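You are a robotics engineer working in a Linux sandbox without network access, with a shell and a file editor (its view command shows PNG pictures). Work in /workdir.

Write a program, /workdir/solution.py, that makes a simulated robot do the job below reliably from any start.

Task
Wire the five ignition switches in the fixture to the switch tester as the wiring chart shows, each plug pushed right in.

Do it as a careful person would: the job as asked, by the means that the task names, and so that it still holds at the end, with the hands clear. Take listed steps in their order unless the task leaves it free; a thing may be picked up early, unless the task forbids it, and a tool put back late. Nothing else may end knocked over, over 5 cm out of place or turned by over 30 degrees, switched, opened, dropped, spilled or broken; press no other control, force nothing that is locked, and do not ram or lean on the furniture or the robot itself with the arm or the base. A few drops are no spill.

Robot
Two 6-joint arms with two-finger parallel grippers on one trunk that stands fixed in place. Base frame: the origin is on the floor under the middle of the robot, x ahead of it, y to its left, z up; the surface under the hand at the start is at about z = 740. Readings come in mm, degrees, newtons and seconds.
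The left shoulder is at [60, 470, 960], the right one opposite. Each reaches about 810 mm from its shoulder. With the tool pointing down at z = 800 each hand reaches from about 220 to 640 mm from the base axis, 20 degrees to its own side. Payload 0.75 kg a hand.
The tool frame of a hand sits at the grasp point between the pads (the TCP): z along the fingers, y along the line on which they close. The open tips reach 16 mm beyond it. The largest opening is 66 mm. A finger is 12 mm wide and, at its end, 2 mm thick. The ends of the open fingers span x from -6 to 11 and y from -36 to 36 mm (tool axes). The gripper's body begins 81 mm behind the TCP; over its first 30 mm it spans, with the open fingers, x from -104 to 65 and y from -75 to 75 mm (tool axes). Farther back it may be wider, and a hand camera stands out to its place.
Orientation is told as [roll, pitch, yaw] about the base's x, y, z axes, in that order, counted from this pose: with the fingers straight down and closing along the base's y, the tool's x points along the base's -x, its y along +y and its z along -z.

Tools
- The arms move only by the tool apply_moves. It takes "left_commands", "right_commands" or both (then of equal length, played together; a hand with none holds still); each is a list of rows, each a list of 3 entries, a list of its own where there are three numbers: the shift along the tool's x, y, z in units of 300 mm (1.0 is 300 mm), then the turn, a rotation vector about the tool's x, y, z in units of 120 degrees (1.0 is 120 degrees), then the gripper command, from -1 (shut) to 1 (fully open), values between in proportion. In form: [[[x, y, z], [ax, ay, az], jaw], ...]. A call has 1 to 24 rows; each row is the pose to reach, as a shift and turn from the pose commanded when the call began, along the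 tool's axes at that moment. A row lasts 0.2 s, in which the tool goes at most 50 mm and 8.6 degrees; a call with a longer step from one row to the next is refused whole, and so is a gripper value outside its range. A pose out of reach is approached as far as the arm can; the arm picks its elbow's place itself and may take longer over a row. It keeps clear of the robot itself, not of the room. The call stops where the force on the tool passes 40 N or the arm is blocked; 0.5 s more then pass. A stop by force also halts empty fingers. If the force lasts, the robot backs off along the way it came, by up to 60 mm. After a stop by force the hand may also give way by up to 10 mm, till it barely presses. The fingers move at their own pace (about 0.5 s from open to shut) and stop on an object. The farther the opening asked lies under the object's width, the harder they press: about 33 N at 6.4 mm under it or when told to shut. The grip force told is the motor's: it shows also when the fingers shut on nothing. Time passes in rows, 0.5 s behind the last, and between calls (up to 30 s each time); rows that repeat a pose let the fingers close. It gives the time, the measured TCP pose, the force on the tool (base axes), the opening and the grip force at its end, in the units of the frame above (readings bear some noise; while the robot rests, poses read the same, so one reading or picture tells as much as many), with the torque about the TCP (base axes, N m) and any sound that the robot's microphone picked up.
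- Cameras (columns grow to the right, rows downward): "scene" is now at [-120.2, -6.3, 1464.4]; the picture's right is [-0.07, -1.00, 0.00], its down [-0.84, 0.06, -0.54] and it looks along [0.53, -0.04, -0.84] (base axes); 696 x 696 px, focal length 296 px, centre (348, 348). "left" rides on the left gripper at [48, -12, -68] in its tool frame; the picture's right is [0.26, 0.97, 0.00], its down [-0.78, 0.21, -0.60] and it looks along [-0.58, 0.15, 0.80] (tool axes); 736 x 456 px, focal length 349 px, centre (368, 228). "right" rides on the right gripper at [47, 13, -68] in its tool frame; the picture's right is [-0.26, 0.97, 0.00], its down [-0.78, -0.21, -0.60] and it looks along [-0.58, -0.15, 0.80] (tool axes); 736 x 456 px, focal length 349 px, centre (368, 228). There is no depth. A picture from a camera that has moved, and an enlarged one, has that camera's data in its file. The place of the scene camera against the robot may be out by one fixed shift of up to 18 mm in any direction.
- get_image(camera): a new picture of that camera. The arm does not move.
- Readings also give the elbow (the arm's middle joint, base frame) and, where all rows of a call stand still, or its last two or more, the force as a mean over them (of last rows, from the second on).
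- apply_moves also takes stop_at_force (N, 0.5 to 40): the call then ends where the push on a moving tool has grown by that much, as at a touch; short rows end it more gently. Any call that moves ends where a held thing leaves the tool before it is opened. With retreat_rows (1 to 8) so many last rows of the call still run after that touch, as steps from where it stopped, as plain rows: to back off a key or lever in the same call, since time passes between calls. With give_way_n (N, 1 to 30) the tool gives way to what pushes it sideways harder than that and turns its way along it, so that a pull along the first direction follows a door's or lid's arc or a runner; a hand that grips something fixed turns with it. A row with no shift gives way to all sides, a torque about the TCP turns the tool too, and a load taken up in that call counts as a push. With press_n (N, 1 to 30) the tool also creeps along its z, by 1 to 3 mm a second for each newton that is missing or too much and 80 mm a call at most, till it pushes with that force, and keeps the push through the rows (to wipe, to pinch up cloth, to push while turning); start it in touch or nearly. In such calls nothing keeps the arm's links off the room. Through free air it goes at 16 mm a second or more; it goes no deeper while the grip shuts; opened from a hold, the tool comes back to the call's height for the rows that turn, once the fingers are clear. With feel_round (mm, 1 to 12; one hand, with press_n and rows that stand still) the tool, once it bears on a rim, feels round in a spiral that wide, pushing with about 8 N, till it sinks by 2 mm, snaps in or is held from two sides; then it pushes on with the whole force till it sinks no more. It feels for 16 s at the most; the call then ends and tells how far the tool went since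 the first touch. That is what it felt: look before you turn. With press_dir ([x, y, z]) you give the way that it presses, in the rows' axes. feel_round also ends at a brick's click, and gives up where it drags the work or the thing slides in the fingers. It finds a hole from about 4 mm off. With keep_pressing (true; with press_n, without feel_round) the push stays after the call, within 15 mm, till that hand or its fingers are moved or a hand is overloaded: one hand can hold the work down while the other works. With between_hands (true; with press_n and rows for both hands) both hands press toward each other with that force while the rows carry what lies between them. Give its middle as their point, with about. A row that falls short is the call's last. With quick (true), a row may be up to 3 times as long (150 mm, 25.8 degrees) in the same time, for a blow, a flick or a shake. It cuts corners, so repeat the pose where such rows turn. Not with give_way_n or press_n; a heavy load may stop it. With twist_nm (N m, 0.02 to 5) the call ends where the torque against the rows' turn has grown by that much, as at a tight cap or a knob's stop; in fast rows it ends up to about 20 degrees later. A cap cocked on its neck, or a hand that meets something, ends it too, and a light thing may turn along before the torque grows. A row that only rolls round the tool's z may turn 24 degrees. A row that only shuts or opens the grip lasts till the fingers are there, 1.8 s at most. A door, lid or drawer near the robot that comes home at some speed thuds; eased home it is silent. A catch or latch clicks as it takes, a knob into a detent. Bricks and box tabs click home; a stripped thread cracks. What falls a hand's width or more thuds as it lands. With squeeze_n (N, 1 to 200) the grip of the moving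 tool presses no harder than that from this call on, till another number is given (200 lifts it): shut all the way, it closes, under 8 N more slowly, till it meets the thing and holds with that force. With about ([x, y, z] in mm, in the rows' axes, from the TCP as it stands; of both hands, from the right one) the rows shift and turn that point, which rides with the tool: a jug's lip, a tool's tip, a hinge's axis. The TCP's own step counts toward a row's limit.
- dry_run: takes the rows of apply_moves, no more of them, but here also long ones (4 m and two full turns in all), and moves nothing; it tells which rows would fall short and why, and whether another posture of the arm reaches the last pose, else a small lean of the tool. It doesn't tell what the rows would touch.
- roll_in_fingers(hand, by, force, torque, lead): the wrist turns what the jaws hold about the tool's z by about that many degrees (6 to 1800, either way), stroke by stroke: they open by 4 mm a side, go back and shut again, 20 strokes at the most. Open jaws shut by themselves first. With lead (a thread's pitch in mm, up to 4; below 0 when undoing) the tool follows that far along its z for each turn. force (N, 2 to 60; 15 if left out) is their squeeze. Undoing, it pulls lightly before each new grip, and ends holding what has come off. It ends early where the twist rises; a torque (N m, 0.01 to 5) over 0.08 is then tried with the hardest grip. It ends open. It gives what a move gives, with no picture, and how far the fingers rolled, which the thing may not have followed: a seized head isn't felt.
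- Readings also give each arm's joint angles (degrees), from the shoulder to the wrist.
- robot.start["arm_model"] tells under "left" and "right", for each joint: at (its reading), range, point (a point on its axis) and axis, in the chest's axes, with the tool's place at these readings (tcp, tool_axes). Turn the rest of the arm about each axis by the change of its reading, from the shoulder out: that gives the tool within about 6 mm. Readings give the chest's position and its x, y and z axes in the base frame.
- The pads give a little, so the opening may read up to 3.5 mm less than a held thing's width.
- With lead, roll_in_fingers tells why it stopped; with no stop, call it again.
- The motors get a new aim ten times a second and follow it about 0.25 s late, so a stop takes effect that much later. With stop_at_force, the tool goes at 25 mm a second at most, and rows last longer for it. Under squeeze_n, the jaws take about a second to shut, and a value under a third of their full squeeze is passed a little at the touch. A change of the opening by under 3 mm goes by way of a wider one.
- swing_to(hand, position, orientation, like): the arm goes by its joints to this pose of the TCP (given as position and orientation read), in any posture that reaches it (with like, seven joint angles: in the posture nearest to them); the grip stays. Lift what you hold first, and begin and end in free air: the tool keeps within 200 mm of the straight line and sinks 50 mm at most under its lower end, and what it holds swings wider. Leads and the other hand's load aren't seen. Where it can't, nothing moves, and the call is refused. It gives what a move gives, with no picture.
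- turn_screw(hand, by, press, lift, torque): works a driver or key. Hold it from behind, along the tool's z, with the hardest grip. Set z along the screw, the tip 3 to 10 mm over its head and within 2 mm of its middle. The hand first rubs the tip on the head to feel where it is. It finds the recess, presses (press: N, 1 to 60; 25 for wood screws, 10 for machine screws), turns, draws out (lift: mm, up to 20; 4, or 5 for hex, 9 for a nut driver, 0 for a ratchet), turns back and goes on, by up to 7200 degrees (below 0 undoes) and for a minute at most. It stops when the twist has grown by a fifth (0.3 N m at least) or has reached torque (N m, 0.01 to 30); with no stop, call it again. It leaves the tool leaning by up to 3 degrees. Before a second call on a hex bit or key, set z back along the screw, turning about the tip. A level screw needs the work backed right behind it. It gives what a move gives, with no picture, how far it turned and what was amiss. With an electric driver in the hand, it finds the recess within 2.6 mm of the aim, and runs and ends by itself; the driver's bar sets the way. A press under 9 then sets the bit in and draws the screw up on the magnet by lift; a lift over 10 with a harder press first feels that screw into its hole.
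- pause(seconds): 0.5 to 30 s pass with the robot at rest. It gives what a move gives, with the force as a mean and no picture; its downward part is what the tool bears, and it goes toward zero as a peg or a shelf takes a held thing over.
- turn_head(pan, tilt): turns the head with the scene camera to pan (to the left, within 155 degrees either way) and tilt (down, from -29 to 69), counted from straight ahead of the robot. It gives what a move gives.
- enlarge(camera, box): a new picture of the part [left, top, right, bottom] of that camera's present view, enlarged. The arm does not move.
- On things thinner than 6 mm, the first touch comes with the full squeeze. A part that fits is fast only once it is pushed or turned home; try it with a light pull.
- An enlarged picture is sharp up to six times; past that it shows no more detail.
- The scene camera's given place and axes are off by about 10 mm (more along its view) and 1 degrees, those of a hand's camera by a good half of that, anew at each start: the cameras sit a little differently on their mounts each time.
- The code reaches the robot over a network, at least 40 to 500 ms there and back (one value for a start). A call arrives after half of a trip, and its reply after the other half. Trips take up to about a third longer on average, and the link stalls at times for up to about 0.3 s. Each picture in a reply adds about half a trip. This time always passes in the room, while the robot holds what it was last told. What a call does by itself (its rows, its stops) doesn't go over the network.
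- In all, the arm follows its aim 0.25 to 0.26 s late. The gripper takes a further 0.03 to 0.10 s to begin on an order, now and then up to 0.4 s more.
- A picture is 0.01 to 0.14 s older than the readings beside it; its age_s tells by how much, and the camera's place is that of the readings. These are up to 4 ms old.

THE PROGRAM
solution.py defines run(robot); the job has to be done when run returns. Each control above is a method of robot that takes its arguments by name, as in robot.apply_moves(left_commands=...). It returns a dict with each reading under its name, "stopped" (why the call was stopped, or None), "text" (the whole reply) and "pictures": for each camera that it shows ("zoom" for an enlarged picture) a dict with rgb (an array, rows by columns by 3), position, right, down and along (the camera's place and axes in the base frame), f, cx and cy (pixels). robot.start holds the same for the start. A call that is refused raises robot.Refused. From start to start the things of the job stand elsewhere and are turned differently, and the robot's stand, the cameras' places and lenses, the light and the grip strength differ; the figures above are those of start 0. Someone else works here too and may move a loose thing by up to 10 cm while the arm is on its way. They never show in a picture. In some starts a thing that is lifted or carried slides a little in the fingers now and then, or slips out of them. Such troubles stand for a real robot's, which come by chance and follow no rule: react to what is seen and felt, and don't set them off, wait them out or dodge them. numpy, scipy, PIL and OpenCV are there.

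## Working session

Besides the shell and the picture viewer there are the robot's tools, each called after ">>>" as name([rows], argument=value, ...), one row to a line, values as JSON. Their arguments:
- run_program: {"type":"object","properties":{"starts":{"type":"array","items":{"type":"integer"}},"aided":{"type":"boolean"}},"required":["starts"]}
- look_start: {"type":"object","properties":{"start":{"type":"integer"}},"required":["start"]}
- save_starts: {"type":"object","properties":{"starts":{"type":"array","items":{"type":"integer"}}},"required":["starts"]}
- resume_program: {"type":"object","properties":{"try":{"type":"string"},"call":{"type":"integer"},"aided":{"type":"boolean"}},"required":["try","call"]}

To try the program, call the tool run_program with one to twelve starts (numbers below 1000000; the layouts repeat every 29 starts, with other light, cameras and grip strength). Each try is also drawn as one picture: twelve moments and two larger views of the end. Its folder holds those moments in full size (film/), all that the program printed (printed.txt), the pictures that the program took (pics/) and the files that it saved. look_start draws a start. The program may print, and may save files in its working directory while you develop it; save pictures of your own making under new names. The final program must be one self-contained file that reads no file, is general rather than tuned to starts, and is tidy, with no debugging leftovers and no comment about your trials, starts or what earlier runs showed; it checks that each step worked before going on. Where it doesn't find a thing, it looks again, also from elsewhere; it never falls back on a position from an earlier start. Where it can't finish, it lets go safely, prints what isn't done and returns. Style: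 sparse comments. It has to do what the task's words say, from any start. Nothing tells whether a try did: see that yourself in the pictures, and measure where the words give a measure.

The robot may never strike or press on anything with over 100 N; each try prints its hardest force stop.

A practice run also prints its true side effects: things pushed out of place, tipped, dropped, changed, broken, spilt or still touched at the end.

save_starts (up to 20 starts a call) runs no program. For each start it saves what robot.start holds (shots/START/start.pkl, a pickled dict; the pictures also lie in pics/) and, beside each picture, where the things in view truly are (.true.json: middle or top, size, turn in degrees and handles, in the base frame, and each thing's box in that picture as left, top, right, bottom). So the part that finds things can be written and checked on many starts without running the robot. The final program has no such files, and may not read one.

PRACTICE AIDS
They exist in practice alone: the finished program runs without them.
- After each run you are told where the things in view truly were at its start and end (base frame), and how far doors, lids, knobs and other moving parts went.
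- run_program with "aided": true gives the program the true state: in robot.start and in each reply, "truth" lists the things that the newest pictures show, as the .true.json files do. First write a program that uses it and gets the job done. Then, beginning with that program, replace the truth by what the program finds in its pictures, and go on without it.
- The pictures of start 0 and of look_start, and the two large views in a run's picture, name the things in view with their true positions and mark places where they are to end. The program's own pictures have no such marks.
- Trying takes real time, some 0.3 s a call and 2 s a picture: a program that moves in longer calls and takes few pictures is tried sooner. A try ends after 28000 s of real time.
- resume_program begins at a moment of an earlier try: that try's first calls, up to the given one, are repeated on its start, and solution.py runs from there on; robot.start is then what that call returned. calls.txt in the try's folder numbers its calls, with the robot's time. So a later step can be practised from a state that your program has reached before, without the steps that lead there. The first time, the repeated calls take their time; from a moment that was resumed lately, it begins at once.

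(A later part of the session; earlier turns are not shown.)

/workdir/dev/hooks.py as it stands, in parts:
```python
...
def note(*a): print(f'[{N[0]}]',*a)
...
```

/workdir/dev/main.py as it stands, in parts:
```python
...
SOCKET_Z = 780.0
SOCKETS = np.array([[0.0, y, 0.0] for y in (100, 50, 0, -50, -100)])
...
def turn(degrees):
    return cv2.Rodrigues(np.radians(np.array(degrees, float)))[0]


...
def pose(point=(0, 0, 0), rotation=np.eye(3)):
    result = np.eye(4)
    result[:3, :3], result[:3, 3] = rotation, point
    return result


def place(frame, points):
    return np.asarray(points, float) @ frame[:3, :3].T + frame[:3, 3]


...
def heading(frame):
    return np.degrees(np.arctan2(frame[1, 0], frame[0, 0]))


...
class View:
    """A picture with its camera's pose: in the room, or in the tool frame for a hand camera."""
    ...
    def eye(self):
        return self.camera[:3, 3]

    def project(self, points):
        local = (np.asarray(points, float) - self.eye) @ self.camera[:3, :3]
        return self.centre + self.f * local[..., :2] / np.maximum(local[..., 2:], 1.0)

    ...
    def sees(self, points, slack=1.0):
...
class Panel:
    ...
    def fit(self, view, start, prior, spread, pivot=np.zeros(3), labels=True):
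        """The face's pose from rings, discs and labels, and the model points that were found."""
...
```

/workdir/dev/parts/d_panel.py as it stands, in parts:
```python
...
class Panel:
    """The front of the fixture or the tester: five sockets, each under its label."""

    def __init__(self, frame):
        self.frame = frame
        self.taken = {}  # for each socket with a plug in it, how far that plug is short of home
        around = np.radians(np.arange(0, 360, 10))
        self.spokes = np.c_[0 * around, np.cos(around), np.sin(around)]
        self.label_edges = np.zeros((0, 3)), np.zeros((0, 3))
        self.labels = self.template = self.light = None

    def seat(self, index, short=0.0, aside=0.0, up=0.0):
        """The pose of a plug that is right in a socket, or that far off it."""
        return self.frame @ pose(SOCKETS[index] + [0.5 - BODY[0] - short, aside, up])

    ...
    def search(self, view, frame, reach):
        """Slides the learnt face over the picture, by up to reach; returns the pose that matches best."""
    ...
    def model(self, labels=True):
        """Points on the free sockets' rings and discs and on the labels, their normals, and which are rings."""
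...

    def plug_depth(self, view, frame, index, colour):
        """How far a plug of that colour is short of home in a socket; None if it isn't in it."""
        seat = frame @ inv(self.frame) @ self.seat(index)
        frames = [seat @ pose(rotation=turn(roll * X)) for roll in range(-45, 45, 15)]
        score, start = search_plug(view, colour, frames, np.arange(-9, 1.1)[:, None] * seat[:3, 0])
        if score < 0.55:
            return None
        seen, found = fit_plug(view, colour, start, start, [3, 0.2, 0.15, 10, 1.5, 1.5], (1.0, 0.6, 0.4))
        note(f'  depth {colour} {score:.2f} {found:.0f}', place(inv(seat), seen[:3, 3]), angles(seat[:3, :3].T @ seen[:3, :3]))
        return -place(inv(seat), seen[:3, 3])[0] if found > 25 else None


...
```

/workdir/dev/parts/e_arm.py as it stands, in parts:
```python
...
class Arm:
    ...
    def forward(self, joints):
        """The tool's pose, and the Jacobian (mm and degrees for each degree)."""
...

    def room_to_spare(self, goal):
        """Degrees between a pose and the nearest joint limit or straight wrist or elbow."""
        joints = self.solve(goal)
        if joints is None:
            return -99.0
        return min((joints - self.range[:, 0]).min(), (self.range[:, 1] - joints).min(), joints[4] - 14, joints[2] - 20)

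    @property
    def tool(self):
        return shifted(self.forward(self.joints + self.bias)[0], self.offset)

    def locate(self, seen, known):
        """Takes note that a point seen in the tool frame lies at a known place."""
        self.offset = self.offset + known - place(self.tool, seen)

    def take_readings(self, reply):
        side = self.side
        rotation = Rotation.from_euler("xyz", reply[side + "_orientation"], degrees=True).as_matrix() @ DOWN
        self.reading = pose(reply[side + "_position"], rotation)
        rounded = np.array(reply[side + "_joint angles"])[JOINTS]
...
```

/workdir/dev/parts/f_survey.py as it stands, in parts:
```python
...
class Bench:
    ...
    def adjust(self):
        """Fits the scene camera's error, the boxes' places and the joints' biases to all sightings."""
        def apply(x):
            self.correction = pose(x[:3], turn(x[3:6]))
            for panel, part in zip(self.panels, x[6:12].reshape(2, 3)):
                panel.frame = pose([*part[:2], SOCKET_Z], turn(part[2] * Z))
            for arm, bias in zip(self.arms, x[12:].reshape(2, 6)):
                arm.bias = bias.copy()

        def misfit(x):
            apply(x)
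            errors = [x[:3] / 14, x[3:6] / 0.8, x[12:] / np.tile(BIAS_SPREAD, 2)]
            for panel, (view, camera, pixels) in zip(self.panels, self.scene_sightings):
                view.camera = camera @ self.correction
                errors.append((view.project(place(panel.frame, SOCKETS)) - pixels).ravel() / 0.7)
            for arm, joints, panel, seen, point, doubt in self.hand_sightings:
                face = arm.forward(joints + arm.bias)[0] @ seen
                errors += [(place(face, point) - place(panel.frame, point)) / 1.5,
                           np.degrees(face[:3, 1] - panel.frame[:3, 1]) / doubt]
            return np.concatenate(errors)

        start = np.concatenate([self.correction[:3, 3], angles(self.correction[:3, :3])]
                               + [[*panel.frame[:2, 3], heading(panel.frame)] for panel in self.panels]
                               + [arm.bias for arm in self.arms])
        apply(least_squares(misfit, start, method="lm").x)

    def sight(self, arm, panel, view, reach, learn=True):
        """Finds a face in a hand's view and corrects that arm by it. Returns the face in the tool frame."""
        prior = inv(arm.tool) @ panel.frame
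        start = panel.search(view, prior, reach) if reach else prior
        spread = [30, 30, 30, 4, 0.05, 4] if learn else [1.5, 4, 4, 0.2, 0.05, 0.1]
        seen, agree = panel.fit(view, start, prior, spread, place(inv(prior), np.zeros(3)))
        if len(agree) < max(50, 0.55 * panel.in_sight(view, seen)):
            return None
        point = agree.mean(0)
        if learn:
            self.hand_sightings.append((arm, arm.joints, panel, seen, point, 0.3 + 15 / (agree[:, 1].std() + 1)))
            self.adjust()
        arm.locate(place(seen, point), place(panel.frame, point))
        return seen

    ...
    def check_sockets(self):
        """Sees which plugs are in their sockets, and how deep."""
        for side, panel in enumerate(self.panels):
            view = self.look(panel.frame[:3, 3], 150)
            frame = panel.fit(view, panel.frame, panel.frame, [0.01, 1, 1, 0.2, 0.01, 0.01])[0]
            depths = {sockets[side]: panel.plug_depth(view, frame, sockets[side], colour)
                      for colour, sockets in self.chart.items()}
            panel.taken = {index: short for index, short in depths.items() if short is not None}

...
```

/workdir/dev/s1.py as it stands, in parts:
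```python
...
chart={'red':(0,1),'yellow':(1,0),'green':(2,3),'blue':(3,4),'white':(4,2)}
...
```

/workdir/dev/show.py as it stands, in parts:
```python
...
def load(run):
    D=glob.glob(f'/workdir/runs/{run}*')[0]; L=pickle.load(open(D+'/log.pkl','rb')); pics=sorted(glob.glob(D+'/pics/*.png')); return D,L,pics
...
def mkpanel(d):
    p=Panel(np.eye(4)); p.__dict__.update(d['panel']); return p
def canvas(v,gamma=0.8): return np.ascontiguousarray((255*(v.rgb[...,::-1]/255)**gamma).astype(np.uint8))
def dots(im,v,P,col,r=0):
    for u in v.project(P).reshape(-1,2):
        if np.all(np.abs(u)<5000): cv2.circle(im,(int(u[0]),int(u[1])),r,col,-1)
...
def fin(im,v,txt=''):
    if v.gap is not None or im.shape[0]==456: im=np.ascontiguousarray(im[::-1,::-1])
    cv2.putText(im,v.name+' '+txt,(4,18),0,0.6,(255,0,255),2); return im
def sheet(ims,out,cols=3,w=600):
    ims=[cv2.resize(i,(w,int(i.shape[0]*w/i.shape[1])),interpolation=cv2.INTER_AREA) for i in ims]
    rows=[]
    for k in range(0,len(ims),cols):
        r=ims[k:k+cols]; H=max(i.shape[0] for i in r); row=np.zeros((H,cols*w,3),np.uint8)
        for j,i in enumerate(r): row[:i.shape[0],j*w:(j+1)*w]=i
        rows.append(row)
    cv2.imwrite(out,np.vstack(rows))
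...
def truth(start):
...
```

```bash
cd /workdir && cat dev/parts/h_job.py; cat dev/hooks.py; cat solution.py; cat dev/s1.py
```

```text
# ---------------------------------------------------------------- plugging in

PIN = PIN_TIP - BODY[0]
HOME = 0.8
LEAD = 490.0


def check_hold(arm, colour, held):
    """Raises Trouble unless the plug lies square and far enough forward in the fingers."""
    ahead, _, up = place(inv(WELL_HELD), held[:3, 3])
    pitch = angles(WELL_HELD[:3, :3].T @ held[:3, :3])[1]
    if not (10 < arm.gap < 13.5 and -4.5 < ahead < 9 and -6.5 < up and -14 < pitch < 16):
        raise Trouble(f"the {colour} plug lies badly in the fingers")


class Insertion:
    """Brings a held plug to its socket and pushes it home."""

    def __init__(self, bench, colour, side, held):
        self.bench, self.colour, self.held = bench, colour, held
        self.panel, self.index = bench.panels[side], bench.chart[colour][side]
        self.arm = bench.arm_for(self.panel)
        self.lean = 0

        def cost(lean):
            self.lean = lean
            spare = min(self.arm.room_to_spare(self.tool_for(*where)) for where in ((-18, 0), (20, 0), (35, 75)))
            return abs(lean) / 6 + max(0, 12 - spare)

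        self.lean = min(range(-36, 37, 6), key=cost)

    def tool_for(self, short, up=0.0, aside=0.0):
        """The tool's pose with the pin's tip on the socket's axis, that far short of home."""
        pitch = angles(WELL_HELD[:3, :3].T @ self.held[:3, :3])[1]
        rotation = self.panel.frame[:3, :3] @ tool_rotation(0, np.clip(TILT + pitch, 19, 38), self.lean)
        tip = place(self.panel.seat(self.index, short, aside, up), PIN_TIP * X)
        return pose(tip - rotation @ place(self.held, PIN_TIP * X), rotation)

    def miss(self):
        """The pin's tip against its home, in the panel's axes."""
        return place(inv(self.panel.seat(self.index)) @ self.arm.tool @ self.held, PIN_TIP * X) - PIN_TIP * X

    def sight(self, reach, learn=False):
        view = self.arm.look()
        view.held = None if self.arm.opening else self.held
        before = self.miss()
        seen = self.bench.sight(self.arm, self.panel, view, reach, learn)
        note('  sight', seen is not None, before, '->', self.miss())
        return seen is not None

    def approach(self, opening):
        arm = self.arm
        arm.offset = np.zeros(3)
        way = [] if opening else [shifted(arm.tool, [-20, 0, 45])]
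        for short, up, aside in ((35, 75, 0), (55, 90, -25 * arm.sign), (45, 60, 25 * arm.sign)):
            arm.move(*way, self.tool_for(short, up, aside), opening=opening)
            way = []
            if arm.gap < 8:
                raise Trouble(f"the {self.colour} plug slipped out")
            if self.sight(20, learn=True):
                return
        raise Trouble("the sockets were not seen from the hand")

    def aim(self):
        """Stops just short of the socket, having come at it from behind so that no joint has slack left."""
        arm = self.arm
        arm.move(self.tool_for(PIN + 22), self.tool_for(PIN + 10), pace=15)
        self.held = find_held(arm, self.colour, self.held)
        check_hold(arm, self.colour, self.held)
        self.sight(6)
        for short in (6.0, 4.0, 2.5, 1.5):
            arm.move(self.tool_for(PIN + short), pace=4)
            note('  aim', self.miss())
            if norm(self.miss()[1:]) < 1.0:
                break
        return norm(self.miss()[1:]) < 1.8

    def push(self):
        """Pushes harder step by step till the plug snaps in; gives up if it is blocked or slides off."""
        arm = self.arm
        arm.sounds = []
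        try:
            for beyond, least in ((2, -7.5), (9, -5), (15, -4), (21, -3)):
                arm.move(self.tool_for(-beyond), pace=4, free=False)
                note('  push', beyond, self.miss(), arm.force, arm.sounds)
                if arm.heard("snap"):
                    arm.move(self.tool_for(-beyond - 2), free=False)
                    note('  more', self.miss(), arm.force, arm.sounds)
                if arm.heard("snap") or self.miss()[0] < least or norm(self.miss()[1:]) > 5:
                    break
            arm.relax()
        except Trouble:
            pass
        return arm.heard("snap") and not arm.heard("pop")

    def insert(self):
        if not any(self.aim() and self.push() for _ in range(7)):
            raise Trouble(f"the {self.colour} plug did not go in")

    def plug_in(self):
        check_hold(self.arm, self.colour, self.held)
        self.approach(0)
        self.insert()

    def press_home(self):
        """Takes hold of a plug that stands out of its socket and pushes it again."""
        arm, short = self.arm, self.panel.taken[self.index]
        self.approach(25)
        arm.move(self.tool_for(short + 1, 25), pace=20)
        self.sight(6)
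        arm.move(self.tool_for(short + 1, 10), self.tool_for(short + 1), pace=6)
        arm.set_opening(0)
        self.held = find_held(arm, self.colour, self.held)
        if not self.push():
            self.insert()


def let_go(arm):
    """Opens the hand and takes it out of the way."""
    if arm.opening < 24:
        arm.set_opening(26)
    tool = arm.tool
    if tool[2, 3] < 900:
        arm.move(shifted(tool, 25 * Z - 15 * tool[:3, 2]), shifted(tool, [-45, 0, max(40, 900 - tool[2, 3])]), hold=0)
    park(arm)


# ---------------------------------------------------------------- the job

def wired_course(bench, colour):
    """Points along which a lead will lie once both its ends are in."""
    first, last = (panel.seat(index, 25) for panel, index in zip(bench.panels, bench.chart[colour]))
    t = np.linspace(0, 1, 40)[:, None]
    for bulge in range(40, 400, 10):
        a, b = (end[:2, 3] - bulge * end[:2, 0] for end in (first, last))
        course = (1 - t) ** 3 * first[:2, 3] + 3 * t * (1 - t) * ((1 - t) * a + t * b) + t ** 3 * last[:2, 3]
        if norm(np.diff(course, axis=0), axis=1).sum() > LEAD:
            break
    return course


def best_order(bench, plugs):
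    """The order of leads in which the wired ones are least in the way of plugs that still lie."""
    def harm(colour, later):
        course = wired_course(bench, colour)
        total = 0.0
        for plug in plugs[later]:
            distance = norm(course - plug[:2, 3], axis=1)
            total += np.exp(-(distance.min() / 40) ** 2) + 2 * np.exp(-(distance[[0, -1]].min() / 70) ** 2) + plug[0, 3] / 1000
        return total

    harms = {pair: harm(*pair) for pair in itertools.permutations(plugs, 2)}
    return min(itertools.permutations(plugs), key=lambda order: sum(map(harms.get, itertools.combinations(order, 2))))


def next_plug(bench, plugs, current, failures):
    """The plug to do next, as (colour, side, pose). A lead that is begun is finished first, unless it keeps failing."""
    plugs = {colour: lying for colour, lying in plugs.items() if lying}
    if not plugs:
        return None
    free = {colour: [side for side, panel in enumerate(bench.panels) if bench.chart[colour][side] not in panel.taken]
            for colour in plugs}
    colour = min(best_order(bench, plugs), key=lambda colour: (
        failures[colour] // 4, colour != current, len(free[colour]), len(free[colour]) - len(plugs[colour])))
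    across = bench.panels[1].frame[:3, 3] - bench.panels[0].frame[:3, 3]
    lying = sorted(plugs[colour], key=lambda plug: plug[:3, 3] @ across)
    if len(lying) < len(free[colour]):
        return colour, int((lying[0][:3, 3] - bench.panels[0].frame[:3, 3]) @ across > across @ across / 2), lying[0]

    def drag(option):
        seat = bench.panels[option[0]].seat(bench.chart[colour][option[0]], 60)
        return max(norm((seat - plug)[:3, 3]) for plug in lying if plug is not option[1] or len(lying) == 1)

    return colour, *min(zip(free[colour], lying), key=drag)


def fetch_and_plug_in(bench, colour, side, plug):
    arm = bench.arm_for(bench.panels[side])
    if plan_grasp(bench, arm, plug) is None:
        arm = bench.arm_for(bench.panels[1 - side])
    held = WELL_HELD
    try:
        held = pick(bench, arm, colour, plug)
        if arm is not bench.arm_for(bench.panels[side]):
            raise Trouble(f"the {colour} plug has to be handed over")
        Insertion(bench, colour, side, held).plug_in()
    except Trouble:
        if arm.opening == 0 and arm.gap > 3:
            put_down(bench, arm, colour, held, side)
        raise


def unfinished(bench):
    return [(colour, side) for colour, sockets in bench.chart.items() for side, panel in enumerate(bench.panels)
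            if panel.taken.get(sockets[side], np.inf) > HOME]


def wire(bench):
    failures, current = dict.fromkeys(COLOURS, 0), None
    for _ in range(30):
        bench.check_sockets()
        if not unfinished(bench):
            break
        standing = [(colour, side) for colour, side in unfinished(bench)
                    if bench.chart[colour][side] in bench.panels[side].taken]
        try:
            if standing:
                note('PRESS', standing)
                Insertion(bench, *standing[0], WELL_HELD).press_home()
                continue
            choice = (next_plug(bench, bench.overview(), current, failures)
                      or next_plug(bench, bench.overview([(380, y, 220) for y in (380, 0, -380)]), current, failures))
            if choice is None:
                note('NOTHING')
                break
            current = choice[0]
            note(current, choice[1], choice[2][:3, 3], round(heading(choice[2])))
            fetch_and_plug_in(bench, *choice)
        except Trouble as trouble:
            note('TROUBLE', trouble)
            failures[current] += 1
        finally:
            for arm in bench.arms:
                if not arm.parked:
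                    let_go(arm)


def run(robot):
    arms = [Arm(robot, side) for side in ("left", "right")]
    for arm in arms:
        arm.calibrate(robot.start["pictures"][arm.side])
        park(arm)
    bench = Bench(robot, arms)
    bench.survey()
    wire(bench)
    note('END', unfinished(bench))
import sys,pickle,time,numpy as np
import main as M
LOG=[]; N=[2]; T=[0.]
def slim(v):
    if isinstance(v,M.View): return dict(view=v.tag,camera=v.camera.copy(),tint=v.tint,gap=v.gap,held=v.held,f=v.f,c=v.centre)
    if isinstance(v,M.Panel): return dict(panel={k:(x.copy() if isinstance(x,(set,dict)) else x) for k,x in v.__dict__.items() if k!='labels'})
    if callable(v) or (isinstance(v,np.ndarray) and v.size>5000): return None
    return v
def wrap(owner,name):
    f=getattr(owner,name)
    def g(*a,**k):
        args=[slim(x) for x in a]; r=f(*a,**k); LOG.append((name,args,{n:slim(x) for n,x in k.items()},r,T[0])); return r
    setattr(owner,name,g)
oi=M.View.__init__
def init(self,picture,*a,**k): oi(self,picture,*a,**k); self.tag=picture.get('tag')
M.View.__init__=init
for n in ('fit_plug','plugs_on_bench','read_chart','find_rings','find_fingers'): wrap(M,n)
wrap(M.Panel,'fit')
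op=M.Arm.play
def play(self,aims,*a,**k):
    try: op(self,aims,*a,**k)
    finally: LOG.append(('play',[self.side],{},dict(aim=np.array(aims[-1]),joints=self.joints.copy(),force=self.force,tool=self.tool,gap=self.gap,J=self.forward(self.joints)[1]),T[0]))
M.Arm.play=play
class Spy:
    def __init__(s,r): s.r=r; s.start=r.start; s.Refused=r.Refused; s.n=0; s.last=r.start
    def __getattr__(s,name):
        f=getattr(s.r,name)
        def g(**k):
            r=f(**k); s.n+=1; s.last=r; T[0]=r.get('time',T[0])
            for p in r.get('pictures',{}).values(): N[0]+=1; p['tag']=N[0]
            LOG.append(('call',name,k,{a:b for a,b in r.items() if a!='pictures'},s.n))
            if 'time' in r:
                extra=[l for l in r['text'].split('\n') if not any(l.startswith(x) for x in ('time','left_','right_','chest','head')) and 'joints allow' not in l and 'stops so far' not in l and 'heard: snap'!=l]
                if extra or r['stopped']: print('   !! call',s.n,'t',r['time'],r['stopped'],extra)
            return r
        return g
def save():
    pickle.dump(LOG,open('log.pkl','wb'))
np.set_printoptions(precision=1,suppress=True,linewidth=200)

def note(*a): print(f'[{N[0]}]',*a)
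M.note=note
import sys; sys.path.insert(0,'/workdir/dev')
import hooks, traceback
import main as M
def run(robot):
    sys.stdout=open('log.txt','w')
    try: M.run(hooks.Spy(robot))
    except Exception: traceback.print_exc(file=sys.stdout)
    hooks.save(); sys.stdout.close(); sys.stdout=sys.__stdout__
from show import *
M.note=lambda *a: print(*a)
np.set_printoptions(precision=2,suppress=True)
chart={'red':(0,1),'yellow':(1,0),'green':(2,3),'blue':(3,4),'white':(4,2)}
import sys
for run in sys.argv[1:]:
    D,L,pics=load(run)
    P={}
    for name,a,k,r,t in L:
        if name=='fit' and a[0]['panel']['light'] is not None: P[a[0]['panel']['light']]=mkpanel(a[0])
        if name=='plugs_on_bench': cam=a[0]
    zs=[r for name,a,k,r,t in L if name=='call' and a=='enlarge']
    import json
    for side in (0,1):
        f=pics[-2+side]; j=json.load(open(f[:-4]+'.json')); 
        v=View(dict(rgb=cv2.imread(f)[...,::-1],f=j['f'],cx=j['cx'],cy=j['cy']),cam['camera'],cam['tint'])
        p=P[bool(side)]; fr,ag=p.fit(v,p.frame,p.frame,[0.01,1,1,0.2,0.01,0.01]); print(run,side,len(ag),(inv(p.frame)@fr)[:3,3])
        for c,s in chart.items(): print(c,p.plug_depth(v,fr,s[side],c))
```

```bash
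cd /workdir/dev && cat show.py && python s1.py 011_start0 011_start1 011_start4 2>&1 | grep -v depth; ls ../runs/011_start0/pics/*.png | tail -3; tail -12 ../runs/011_start0/log.txt
```

```text
import sys,pickle,glob,cv2,numpy as np
import main as M
from main import *
def load(run):
    D=glob.glob(f'/workdir/runs/{run}*')[0]; L=pickle.load(open(D+'/log.pkl','rb')); pics=sorted(glob.glob(D+'/pics/*.png')); return D,L,pics
def mkview(d,pics):
    rgb=cv2.imread(pics[d['view']])[...,::-1]; v=View(dict(rgb=rgb,f=d['f'],cx=d['c'][0],cy=d['c'][1]),d['camera'],d['tint'],d['gap']); v.name=pics[d['view']].split('/')[-1][:-4]; return v
def mkpanel(d):
    p=Panel(np.eye(4)); p.__dict__.update(d['panel']); return p
def canvas(v,gamma=0.8): return np.ascontiguousarray((255*(v.rgb[...,::-1]/255)**gamma).astype(np.uint8))
def dots(im,v,P,col,r=0):
    for u in v.project(P).reshape(-1,2):
        if np.all(np.abs(u)<5000): cv2.circle(im,(int(u[0]),int(u[1])),r,col,-1)
def drawplug(im,v,fr,col=(255,0,255),r=1):
    P=plug_outline(place(inv(fr),v.eye),1.0)[0]; dots(im,v,place(fr,P),col,r); dots(im,v,place(fr,[[23,0,0]]),(0,255,255),r+1)
def fin(im,v,txt=''):
    if v.gap is not None or im.shape[0]==456: im=np.ascontiguousarray(im[::-1,::-1])
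    cv2.putText(im,v.name+' '+txt,(4,18),0,0.6,(255,0,255),2); return im
def sheet(ims,out,cols=3,w=600):
    ims=[cv2.resize(i,(w,int(i.shape[0]*w/i.shape[1])),interpolation=cv2.INTER_AREA) for i in ims]
    rows=[]
    for k in range(0,len(ims),cols):
        r=ims[k:k+cols]; H=max(i.shape[0] for i in r); row=np.zeros((H,cols*w,3),np.uint8)
        for j,i in enumerate(r): row[:i.shape[0],j*w:(j+1)*w]=i
        rows.append(row)
    cv2.imwrite(out,np.vstack(rows))
def overlays(run,lo=0,hi=9999,kinds=('fit_plug','fit','plugs_on_bench')):
    D,L,pics=load(run); ims={}
    for name,a,k,r,t in L:
        if name not in kinds: continue
        d=a[1] if name=='fit' else a[0]
        if d['view'] is None or not lo<=int(pics[d['view']].split('/')[-1].split('_')[0])<=hi: continue
        if d['view'] not in ims: v=mkview(d,pics); ims[d['view']]=[canvas(v),v,'']
        e=ims[d['view']]; im,v=e[:2]
        if name=='fit_plug': drawplug(im,v,r[0]); e[2]+=f' P{r[1]:.0f}'
        if name=='fit': dots(im,v,place(r[0],r[1]),(0,0,255)); e[2]+=f' S{len(r[1])}'
        if name=='plugs_on_bench':
            for sc,fr in r:
                u=v.project(place(fr,[[0,0,0],[35,0,0]])).astype(int); cv2.arrowedLine(im,tuple(u[0]),tuple(u[1]),(255,0,255),1); cv2.putText(im,f'{a[1][0]}{sc:.2f}',tuple(u[0]+[-10,-12]),0,0.5,(0,0,0),1)
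    return [fin(*e) for e in ims.values()]
def truth(start):
    import json
    T=json.load(open(f'/workdir/shots/{start%29}/pics/000_scene.true.json'))['things']
    out={}
    for x in T:
        if x['name'] in ('switch fixture','switch tester'):
            h=(x['yaw']+180)%180-90; R=turn(h*Z); out[x['name'].split()[1]]=pose(np.r_[x['centre'][:2],780]-45*R[:,0],R)
    out['plugs']={c:[np.array(x['centre']) for x in T if x['name']==c+' plug'] for c in COLOURS}
    return out
def reading(r,side): return pose(r[side+'_position'],Rotation.from_euler('xyz',r[side+'_orientation'],degrees=True).as_matrix()@DOWN)
if __name__=='__main__':
    a=sys.argv; ims=overlays(a[1],int(a[2]),int(a[3]),*([a[6].split(',')] if len(a)>6 else []))
    sheet(ims,'/workdir/view/a.png',int(a[4]) if len(a)>4 else 3,int(a[5]) if len(a)>5 else 600); print(len(ims))
011_start0 0 36 [ 0.   -1.02  1.67]
red None
yellow None
green None
blue None
white None
011_start0 1 543 [0.   0.07 0.26]
red 0.2510451020337996
yellow -0.0015938715316679009
green 0.2475431354112061
blue 0.2387789817145176
white None
011_start1 0 446 [ 0.   -0.05  0.04]
red 0.30146412461317595
yellow None
green 0.4134123084920702
blue 0.2379959054826486
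white -0.1104021015876242
011_start1 1 549 [0.   0.01 0.04]
red 0.07210468991479502
yellow None
green 0.06632700559418936
blue -0.23412985601078162
white 0.40875278083717603
011_start4 0 385 [ 0.   -0.84  0.61]
red 0.0038456092506748973
yellow 0.42021477045557276
green -0.1073349008115656
blue 0.0017941070620963728
white -0.07853613502538792
011_start4 1 477 [-0.    0.02  0.06]
red 0.10660046261784828
yellow 2.067269461522983
green 0.3789295968285842
blue 0.1130276160165522
white 0.2828584532170453
../runs/011_start0/pics/415_zoom.png
../runs/011_start0/pics/416_zoom.png
../runs/011_start0/pics/417_zoom.png
[130]   lying 0.80 36 [-3.2 -0.9  1. ] [ 9.2 -2.1  0.3]
   !! call 347 t 538.8 None ['heard: pop']
[130]   grasp cost 22.5 clear 1 [36.  0.  0.] err [-4.  -8.1  2.7] [-12.8   2.9  13.2]
[131]   held 0.86 39 [-3.7  2.3 26.4] [ 0.9 -4.7 -0.1] gap 11.6
[131] TROUBLE the white plug lies badly in the fingers
[133] white right [ 579.  -514.5  746.5] -8
[134]   lying 0.66 27 [ 1.3 14.9 -8.9] [-2.4  1.5  8.1]
[134] TROUBLE the white plug is not where it was
[138] white right [ 588.5 -513.5  746.5] -8
   !! call 366 t 570.5 stopped in row 11 (right hand): the force on the tool passed its limit at 53 N (the readings are from after the stop); the commanded pose is now the measured one ['stopped in row 11 (right hand): the force on the tool passed its limit at 53 N (the readings are from after the stop); the commanded pose is now the measured one']
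[138] TROUBLE the right arm was stopped: stopped in row 11 (right hand): the force on the tool passed its limit at 53 N (the readings are from after the stop); the commanded pose is now the measured one
[140] END [{0, 1, 2, 3}, {0, 1, 3, 4}]
```

```bash
cd /workdir/dev && cat > s2.py <<'EOF'
from show import *
import sys, json
np.set_printoptions(precision=2,suppress=True)
ims=[]
for run in sys.argv[1:]:
    D,L,pics=load(run)
    P={}
    for name,a,k,r,t in L:
        if name=='fit' and a[0]['panel']['light'] is not None:
            P[a[0]['panel']['light']]=mkpanel(a[0])
            if not a[0]['panel']['light']: last=a[0]['panel']['frame']; 
        if name=='plugs_on_bench': cam=a[0]
    seq=[(t,a[0]['panel']['frame'][:3,3].round(1),round(heading(a[0]['panel']['frame']),1)) for name,a,k,r,t in L if name=='fit' and a[0]['panel']['light']==False]
    for s in seq[::4]: print(s)
    f=pics[-2]; j=json.load(open(f[:-4]+'.json'))
    v=View(dict(rgb=cv2.imread(f)[...,::-1],f=j['f'],cx=j['cx'],cy=j['cy']),cam['camera'],cam['tint']); v.name=run
    p=P[False]; im=canvas(v); dots(im,v,place(p.frame,p.model()[0]),(0,0,255)); ims.append(fin(im,v))
sheet(ims,'/workdir/view/a.png',2,700)
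EOF
python s2.py 011_start0 011_start4; python -c "
from show import *
print(truth(0)['fixture'][:3,3],heading(truth(0)['fixture'])); print(truth(4).get('fixture'))"; ls ../runs/011_start0; cat ../runs/011_start0/printed.txt | head
```

```text
(10.6, array([510.7, 195.9, 780. ]), np.float64(2.4))
(128.8, array([520.7, 190. , 780. ]), np.float64(2.3))
(278.5, array([520.7, 190. , 780. ]), np.float64(2.4))
(13.9, array([529.6, 188.2, 780. ]), np.float64(2.8))
(83.0, array([528.3, 182.9, 780. ]), np.float64(3.2))
(289.8, array([528.5, 183.1, 780. ]), np.float64(3.2))
(439.0, array([528.5, 183.3, 780. ]), np.float64(3.2))
calls.txt
film
film.png
log.pkl
log.txt
pics
printed.txt
solution.pyTraceback (most recent call last):
  File "<string>", line 3, in <module>
    print(truth(0)['fixture'][:3,3],heading(truth(0)['fixture'])); print(truth(4).get('fixture'))
          ~~~~~~~~^^^^^^^^^^^
KeyError: 'fixture'
```

View /workdir/view/a.png

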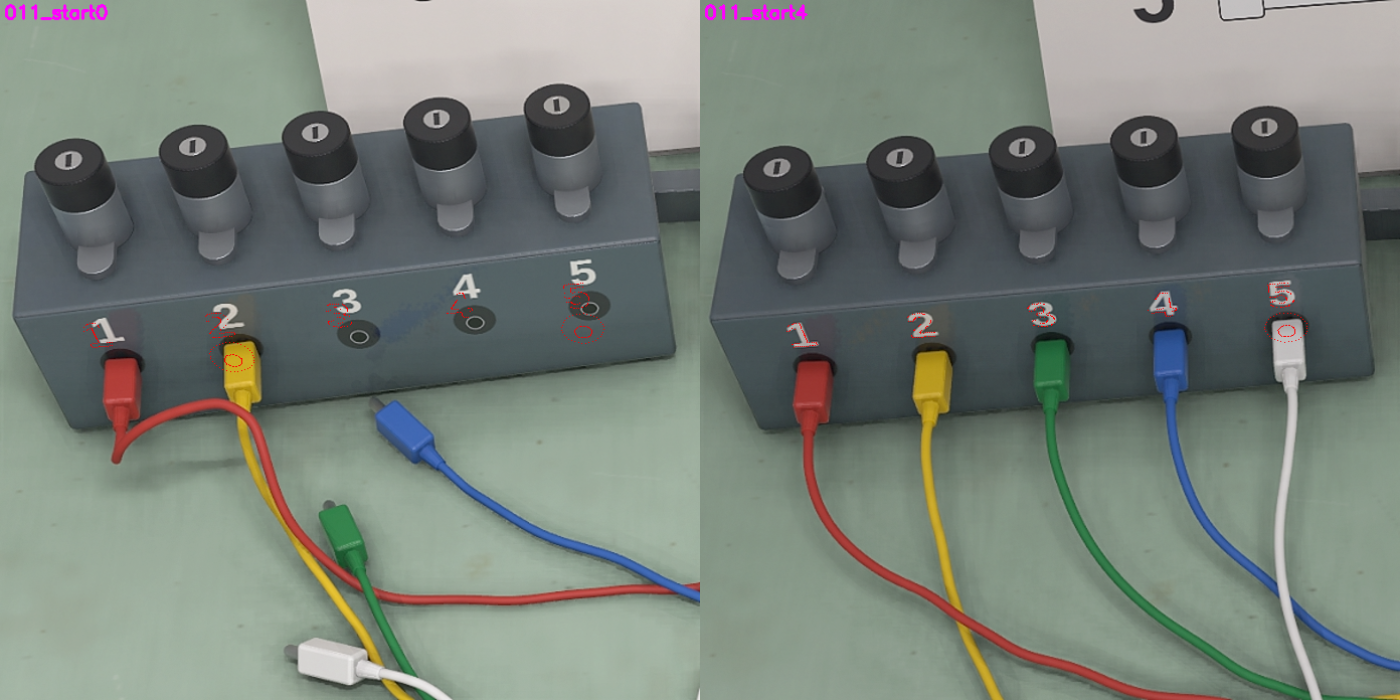

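```bash
cd /workdir/dev && cat > s3.py <<'EOF'
from show import *
import sys, json
ims=[]
for run in sys.argv[1:]:
    D,L,pics=load(run)
    for name,a,k,r,t in L:
        if name=='fit' and a[0]['panel']['light']==False: p=mkpanel(a[0])
        if name=='plugs_on_bench': cam=a[0]
    zs=[f for f in pics if 'zoom' in f]
    for f in zs:
        j=json.load(open(f[:-4]+'.json'))
        if j['position'][2]<1300: continue
        v=View(dict(rgb=cv2.imread(f)[...,::-1],f=j['f'],cx=j['cx'],cy=j['cy']),cam['camera'],cam['tint'])
        if not v.sees(place(p.frame,SOCKETS)).all(): continue
        p.taken={i:0 for i in range(5)}
        s=p.search(v,p.frame,14)
        fr,ag=p.fit(v,s,p.frame,[10,10,0.01,0.01,0.01,2])
        print(run,f.split('/')[-1],len(ag),(inv(p.frame)@fr)[:3,3].round(1),round(heading(fr)-heading(p.frame),1))
EOF
python s3.py 011_start0 011_start4 011_start1
```

```text
011_start0 003_zoom.png 355 [ 0.2 -0.   0. ] -0.0
011_start0 007_zoom.png 355 [ 0.2 -0.  -0. ] -0.0
011_start0 031_zoom.png 355 [ 0.2 -0.   0. ] -0.0
011_start0 051_zoom.png 356 [ 0.2 -0.1  0. ] -0.0
011_start0 076_zoom.png 356 [ 0.2 -0.1  0. ] -0.0
011_start0 104_zoom.png 356 [ 0.2 -0.1  0. ] -0.0
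011_start0 130_zoom.png 355 [ 0.2 -0.   0. ] -0.0
011_start0 157_zoom.png 356 [ 0.3 -0.1  0. ] -0.0
011_start0 189_zoom.png 356 [ 0.2 -0.   0. ] -0.0
011_start0 197_zoom.png 356 [ 0.2 -0.   0. ] -0.0
011_start0 225_zoom.png 356 [ 0.3 -0.1  0. ] -0.0
011_start0 250_zoom.png 356 [ 0.3 -0.   0. ] -0.0
011_start0 284_zoom.png 356 [ 0.3 -0.   0. ] -0.0
011_start0 291_zoom.png 356 [ 0.3 -0.1  0. ] -0.0
011_start0 297_zoom.png 356 [ 0.3 -0.1  0. ] -0.0
011_start0 304_zoom.png 356 [ 0.3 -0.1  0. ] -0.0
011_start0 312_zoom.png 356 [ 0.3 -0.1  0. ] -0.0
011_start0 329_zoom.png 356 [ 0.3 -0.1  0. ] -0.0
011_start0 336_zoom.png 356 [ 0.3 -0.1  0. ] -0.0
011_start0 362_zoom.png 338 [ 0.3 -0.1  0. ] -0.0
011_start0 375_zoom.png 127 [13.1 -3.3 -0. ] 0.1
011_start0 383_zoom.png 126 [13.1 -3.3 -0. ] 0.1
011_start0 400_zoom.png 128 [13.1 -3.3 -0. ] 0.2
011_start0 407_zoom.png 127 [13.2 -3.3 -0. ] 0.1
011_start0 409_zoom.png 130 [13.3 -3.3 -0. ] 0.1
011_start0 414_zoom.png 127 [13.2 -3.3 -0. ] 0.2
011_start0 416_zoom.png 119 [13.8 -3.3 -0. ] -0.1
011_start4 004_zoom.png 362 [-0. -0. -0.] 0.0
011_start4 008_zoom.png 363 [-0. -0. -0.] -0.0
011_start4 010_zoom.png 362 [-0. -0. -0.] -0.0
011_start4 032_zoom.png 359 [ 0.  -0.1 -0. ] 0.0
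011_start4 063_zoom.png 359 [ 0.  -0.1 -0. ] 0.0
011_start4 092_zoom.png 359 [ 0.  -0.1 -0. ] 0.0
011_start4 126_zoom.png 359 [ 0.1 -0.1 -0. ] 0.0
011_start4 154_zoom.png 359 [ 0.  -0.1 -0. ] 0.0
011_start4 182_zoom.png 359 [ 0.  -0.1 -0. ] 0.0
011_start4 208_zoom.png 359 [ 0.1 -0.1 -0. ] 0.0
011_start4 226_zoom.png 359 [ 0.1 -0.1 -0. ] 0.0
011_start4 253_zoom.png 359 [ 0.1 -0.1 -0. ] 0.0
011_start4 278_zoom.png 359 [ 0.1 -0.1 -0. ] 0.0
011_start4 320_zoom.png 360 [ 0.6 -0.7 -0. ] 0.3
011_start4 346_zoom.png 363 [ 0.6 -0.6 -0. ] 0.3
011_start1 007_zoom.png 359 [ 0.  0. -0.] -0.1
011_start1 009_zoom.png 359 [ 0.  0. -0.] -0.1
011_start1 031_zoom.png 354 [ 0.1  0.1 -0. ] -0.1
011_start1 051_zoom.png 354 [ 0.1  0.  -0. ] -0.1
011_start1 080_zoom.png 354 [ 0.1  0.  -0. ] -0.1
011_start1 109_zoom.png 354 [ 0. -0. -0.] -0.1
011_start1 137_zoom.png 354 [ 0.  0. -0.] -0.1
011_start1 169_zoom.png 354 [ 0.1  0.  -0. ] -0.1
011_start1 201_zoom.png 354 [ 0.  0. -0.] -0.1
011_start1 227_zoom.png 354 [ 0.1  0.  -0. ] -0.1
011_start1 268_zoom.png 355 [ 0.1 -0.1 -0. ] -0.0
011_start1 294_zoom.png 355 [ 0.1 -0.  -0. ] -0.0
011_start1 321_zoom.png 356 [ 0.1 -0.1 -0. ] -0.0
011_start1 323_zoom.png 355 [ 0.1 -0.1 -0. ] -0.0
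011_start1 325_zoom.png 355 [ 0.1 -0.1 -0. ] -0.0
011_start1 327_zoom.png 355 [ 0.1 -0.1 -0. ] -0.0
011_start1 329_zoom.png 355 [ 0.1 -0.1 -0. ] -0.0
011_start1 331_zoom.png 355 [ 0.1 -0.1 -0. ] -0.0
011_start1 333_zoom.png 355 [ 0.1 -0.1 -0. ] -0.0
011_start1 335_zoom.png 355 [ 0.1 -0.1 -0. ] -0.0
011_start1 338_zoom.png 355 [ 0.1 -0.1 -0. ] -0.0
011_start1 340_zoom.png 355 [ 0.1 -0.1 -0. ] -0.0
011_start1 342_zoom.png 355 [ 0.1 -0.1 -0. ] -0.0
011_start1 344_zoom.png 355 [ 0.1 -0.1 -0. ] -0.0
011_start1 346_zoom.png 355 [ 0.1 -0.1 -0. ] -0.0
011_start1 348_zoom.png 355 [ 0.1 -0.1 -0. ] -0.0
011_start1 350_zoom.png 356 [ 0.1 -0.1 -0. ] -0.1
```

```bash
cd /workdir/dev && python - <<'EOF'
import re
p='parts/d_panel.py'; s=open(p).read()
s=s.replace('''    def __init__(self, frame):
        self.frame = frame
        self.taken''','''    def __init__(self, frame):
        self.origin, self.moved = frame, np.eye(4)
        self.taken''')
s=s.replace('''    def seat(self, index''','''    @property
    def frame(self):
        return self.origin @ self.moved

    def seat(self, index''')
s=s.replace('''    def plug_depth(self, view, frame, index, colour):
        """How far a plug of that colour is short of home in a socket; None if it isn't in it."""
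        seat = frame @ inv(self.frame) @ self.seat(index)
''','''    def follow(self, view):
        """Finds the face in a view of the room, in case the box has been pushed."""
        spread = [10, 10, 0.01, 0.01, 0.01, 2]
        frame, agree = self.fit(view, self.frame, self.frame, spread)
        enough = 0.7 * len(self.label_edges[0])
        if len(agree) < enough:
            frame, agree = self.fit(view, self.search(view, self.frame, 39), self.frame, spread)
        note('  face', len(agree), len(self.label_edges[0]), (inv(self.origin) @ frame)[:3, 3], round(heading(inv(self.origin) @ frame), 1))
        if len(agree) >= enough:
            self.moved = inv(self.origin) @ frame

    def plug_depth(self, view, index, colour):
        """How far a plug of that colour is short of home in a socket; None if it isn't in it."""
        seat = self.seat(index)
''')
open(p,'w').write(s)
p='parts/f_survey.py'; s=open(p).read()
s=s.replace("panel.frame = pose([*part[:2], SOCKET_Z], turn(part[2] * Z))","panel.origin = pose([*part[:2], SOCKET_Z], turn(part[2] * Z))")
s=s.replace("errors.append((view.project(place(panel.frame, SOCKETS)) - pixels).ravel() / 0.7)","errors.append((view.project(place(panel.origin, SOCKETS)) - pixels).ravel() / 0.7)")
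s=s.replace('''            for arm, joints, panel, seen, point, doubt in self.hand_sightings:
                face = arm.forward(joints + arm.bias)[0] @ seen
                errors += [(place(face, point) - place(panel.frame, point)) / 1.5,
                           np.degrees(face[:3, 1] - panel.frame[:3, 1]) / doubt]
''','''            for arm, joints, panel, moved, seen, point, doubt in self.hand_sightings:
                face, frame = arm.forward(joints + arm.bias)[0] @ seen, panel.origin @ moved
                errors += [(place(face, point) - place(frame, point)) / 1.5,
                           np.degrees(face[:3, 1] - frame[:3, 1]) / doubt]
''')
s=s.replace("[[*panel.frame[:2, 3], heading(panel.frame)] for panel in self.panels]","[[*panel.origin[:2, 3], heading(panel.origin)] for panel in self.panels]")
s=s.replace('''            self.hand_sightings.append((arm, arm.joints, panel, seen, point, 0.3 + 15 / (agree[:, 1].std() + 1)))
''','''            doubt = 0.3 + 15 / (agree[:, 1].std() + 1)
            self.hand_sightings.append((arm, arm.joints, panel, panel.moved, seen, point, doubt))
''')
s=s.replace('''            frame = panel.fit(view, panel.frame, panel.frame, [0.01, 1, 1, 0.2, 0.01, 0.01])[0]
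            depths = {sockets[side]: panel.plug_depth(view, frame, sockets[side], colour)
                      for colour, sockets in self.chart.items()}
''','''            panel.follow(view)
            depths = {sockets[side]: panel.plug_depth(view, sockets[side], colour)
                      for colour, sockets in self.chart.items()}
''')
open(p,'w').write(s)
s=open('show.py').read()
s=s.replace("p=Panel(np.eye(4)); p.__dict__.update(d['panel']); return p","p=Panel(d['panel'].get('frame')); p.__dict__.update({k:v for k,v in d['panel'].items() if k!='frame'}); return p")
open('show.py','w').write(s)
s=open('s1.py').read()
s=s.replace("p=P[bool(side)]; fr,ag=p.fit(v,p.frame,p.frame,[0.01,1,1,0.2,0.01,0.01]); print(run,side,len(ag),(inv(p.frame)@fr)[:3,3])","p=P[bool(side)]; p.follow(v)")
s=s.replace("p.plug_depth(v,fr,s[side],c)","p.plug_depth(v,s[side],c)")
open('s1.py','w').write(s)
EOF
sh build.sh; python s1.py 011_start0 011_start1 011_start4 2>&1 | grep -v depth | tr '\n' ';' | sed 's/  face/\nface/g'
```

```text
face 437 356 [ 7.89 -3.41 -0.  ] 3.2;red 1.2389946540700976;yellow -0.1001308864490511;green None;blue None;white None;
face 542 448 [0.26 0.03 0.  ] 0.0;red 0.26221924223671067;yellow -0.032169414285135645;green 0.2644706847299858;blue 0.2586745995010915;white None;
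face 447 359 [ 0.05 -0.05 -0.  ] -0.1;red 0.32673555652650066;yellow None;green 0.41645144096992226;blue 0.231560428932994;white -0.12433228707038779;
face 550 452 [ 0.05  0.02 -0.  ] 0.1;red 0.06966170054590748;yellow None;green 0.08263308027051153;blue -0.1908318702211318;white 0.4134955304887171;
face 388 363 [ 0.6  -0.62 -0.  ] 0.3;red -0.16948037856320752;yellow 0.4488392091448077;green -0.049955576801608004;blue 0.05176062534826542;white -0.007862371454393724;
face 477 451 [0.04 0.01 0.  ] -0.0;red 0.11484509782894747;yellow 2.0912990925892245;green 0.355249406606049;blue 0.07480806527883033;white 0.27503000564490776;
```

>>> run_program(starts=[0,1,12])

```text
start 0: the program ran to its end; ended at 1005 s after 639 calls; force stops 6, the hardest at 40 N; side effects: none; picture: runs/012_start0/film.png
truly, at the start (base frame, mm): red lead middle [388.0, 70.0, 743.0]; red plug middle [382.0, 342.0, 746.0], turned -105.0 degrees; red plug middle [394.0, -202.0, 746.0], turned -41.0 degrees; yellow lead middle [468.0, -81.0, 743.0]; yellow plug middle [493.0, 190.0, 746.0], turned -77.0 degrees; yellow plug middle [442.0, -351.0, 746.0], turned -170.0 degrees; green lead middle [287.0, 65.0, 743.0]; green plug middle [315.0, 334.0, 746.0], turned -153.0 degrees; green plug middle [278.0, -206.0, 746.0], turned -82.0 degrees; blue lead middle [322.0, -15.0, 743.0]; blue plug middle [271.0, 250.0, 747.0], turned -74.0 degrees; blue plug middle [354.0, -284.0, 746.0], turned -148.0 degrees; white lead middle [436.0, 42.0, 743.0]; white plug middle [446.0, 313.0, 746.0], turned -146.0 degrees; white plug middle [426.0, -230.0, 746.0], turned -51.0 degrees; switch tester middle [588.0, -130.0, 797.0], turned -90.0 degrees
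truly, at the end (base frame, mm): red lead middle [409.0, 86.0, 761.0]; red plug middle [500.0, 286.0, 780.0], turned 91.0 degrees; red plug middle [527.0, -79.0, 780.0], turned 111.0 degrees; yellow lead middle [400.0, 92.0, 761.0]; yellow plug middle [500.0, 237.0, 780.0], turned -90.0 degrees; yellow plug middle [526.0, -29.0, 780.0], turned -87.0 degrees; green lead middle [406.0, 4.0, 763.0]; green plug middle [501.0, 187.0, 780.0], turned 72.0 degrees; green plug middle [528.0, -179.0, 780.0], turned 111.0 degrees; blue lead middle [407.0, -51.0, 759.0]; blue plug middle [501.0, 137.0, 780.0], turned 32.0 degrees; blue plug middle [529.0, -229.0, 780.0], turned 125.0 degrees; white lead middle [399.0, 18.0, 757.0]; white plug middle [502.0, 87.0, 780.0], turned 66.0 degrees; white plug middle [527.0, -129.0, 780.0], turned 121.0 degrees; dial hub middle [383.0, -500.0, 745.0], turned -90.0 degrees

start 1: the program ran to its end; ended at 864 s after 477 calls; force stops 6, the hardest at 40 N; side effects: none; picture: runs/012_start1/film.png
truly, at the start (base frame, mm): red lead middle [380.0, -11.0, 744.0]; red plug middle [390.0, 260.0, 746.0], turned -100.0 degrees; red plug middle [412.0, -275.0, 746.0], turned -75.0 degrees; yellow lead middle [411.0, -160.0, 743.0]; yellow plug middle [422.0, 110.0, 747.0], turned -86.0 degrees; yellow plug middle [378.0, -430.0, 746.0], turned 134.0 degrees; green lead middle [309.0, -106.0, 743.0]; green plug middle [288.0, 165.0, 746.0], turned -141.0 degrees; green plug middle [330.0, -377.0, 746.0], turned -65.0 degrees; blue lead middle [460.0, 42.0, 743.0]; blue plug middle [448.0, 314.0, 746.0], turned 70.0 degrees; blue plug middle [460.0, -229.0, 746.0], turned 53.0 degrees; white lead middle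 [410.0, -29.0, 743.0]; white plug middle [463.0, 237.0, 746.0], turned -118.0 degrees; white plug middle [360.0, -292.0, 746.0], turned -136.0 degrees; switch fixture middle [572.0, 145.0, 797.0], turned -87.0 degrees
truly, at the end (base frame, mm): red lead middle [416.0, 37.0, 764.0]; red plug middle [508.0, 242.0, 780.0], turned 86.0 degrees; red plug middle [529.0, -130.0, 780.0], turned 109.0 degrees; yellow lead middle [406.0, 22.0, 763.0]; yellow plug middle [510.0, 193.0, 780.0], turned -87.0 degrees; yellow plug middle [528.0, -80.0, 780.0], turned 115.0 degrees; green lead middle [414.0, -47.0, 766.0]; green plug middle [513.0, 143.0, 780.0], turned 25.0 degrees; green plug middle [529.0, -230.0, 780.0], turned 144.0 degrees; blue lead middle [429.0, -73.0, 758.0]; blue plug middle [515.0, 93.0, 780.0], turned 51.0 degrees; blue plug middle [530.0, -280.0, 780.0], turned -81.0 degrees; white lead middle [418.0, -27.0, 759.0]; white plug middle [517.0, 43.0, 780.0], turned -84.0 degrees; white plug middle [529.0, -180.0, 780.0], turned -90.0 degrees; dial hub middle [383.0, -550.0, 745.0], turned -90.0 degrees

start 12: the program ran to its end; ended at 1093 s after 554 calls; force stops 1, the hardest at 40 N; side effects: none; picture: runs/012_start12/film.png
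truly, at the start (base frame, mm): red lead middle [403.0, -129.0, 743.0]; red plug middle [438.0, 139.0, 748.0], turned 165.0 degrees; red plug middle [396.0, -401.0, 746.0], turned 19.0 degrees; yellow lead middle [432.0, -43.0, 743.0]; yellow plug middle [415.0, 228.0, 746.0], turned -63.0 degrees; yellow plug middle [448.0, -314.0, 746.0], turned -125.0 degrees; green lead middle [265.0, -92.0, 743.0]; green plug middle [252.0, 180.0, 746.0], turned -142.0 degrees; green plug middle [279.0, -363.0, 746.0], turned -67.0 degrees; blue lead middle [380.0, 62.0, 744.0]; blue plug middle [415.0, 331.0, 746.0], turned 14.0 degrees; blue plug middle [350.0, -207.0, 747.0], turned -95.0 degrees; white lead middle [345.0, -64.0, 744.0]; white plug middle [304.0, 199.0, 746.0], turned -175.0 degrees; white plug middle [420.0, -325.0, 747.0], turned -76.0 degrees; switch fixture middle [505.0, 143.0, 797.0], turned -85.0 degrees
truly, at the end (base frame, mm): red lead middle [363.0, 28.0, 757.0]; red plug middle [438.0, 237.0, 780.0], turned -85.0 degrees; red plug middle [480.0, -130.0, 780.0], turned 170.0 degrees; yellow lead middle [375.0, -4.0, 758.0]; yellow plug middle [442.0, 187.0, 780.0], turned -85.0 degrees; yellow plug middle [480.0, -80.0, 780.0], turned 89.0 degrees; green lead middle [302.0, -70.0, 750.0]; green plug middle [252.0, 181.0, 746.0], turned 16.0 degrees; green plug middle [480.0, -230.0, 780.0], turned 117.0 degrees; blue lead middle [358.0, -102.0, 759.0]; blue plug middle [451.0, 88.0, 780.0], turned 78.0 degrees; blue plug middle [480.0, -280.0, 780.0], turned 90.0 degrees; white lead middle [343.0, -42.0, 757.0]; white plug middle [455.0, 38.0, 780.0], turned 31.0 degrees; white plug middle [480.0, -180.0, 780.0], turned 106.0 degrees; dial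 hub middle [333.0, -550.0, 745.0], turned -90.0 degrees
```

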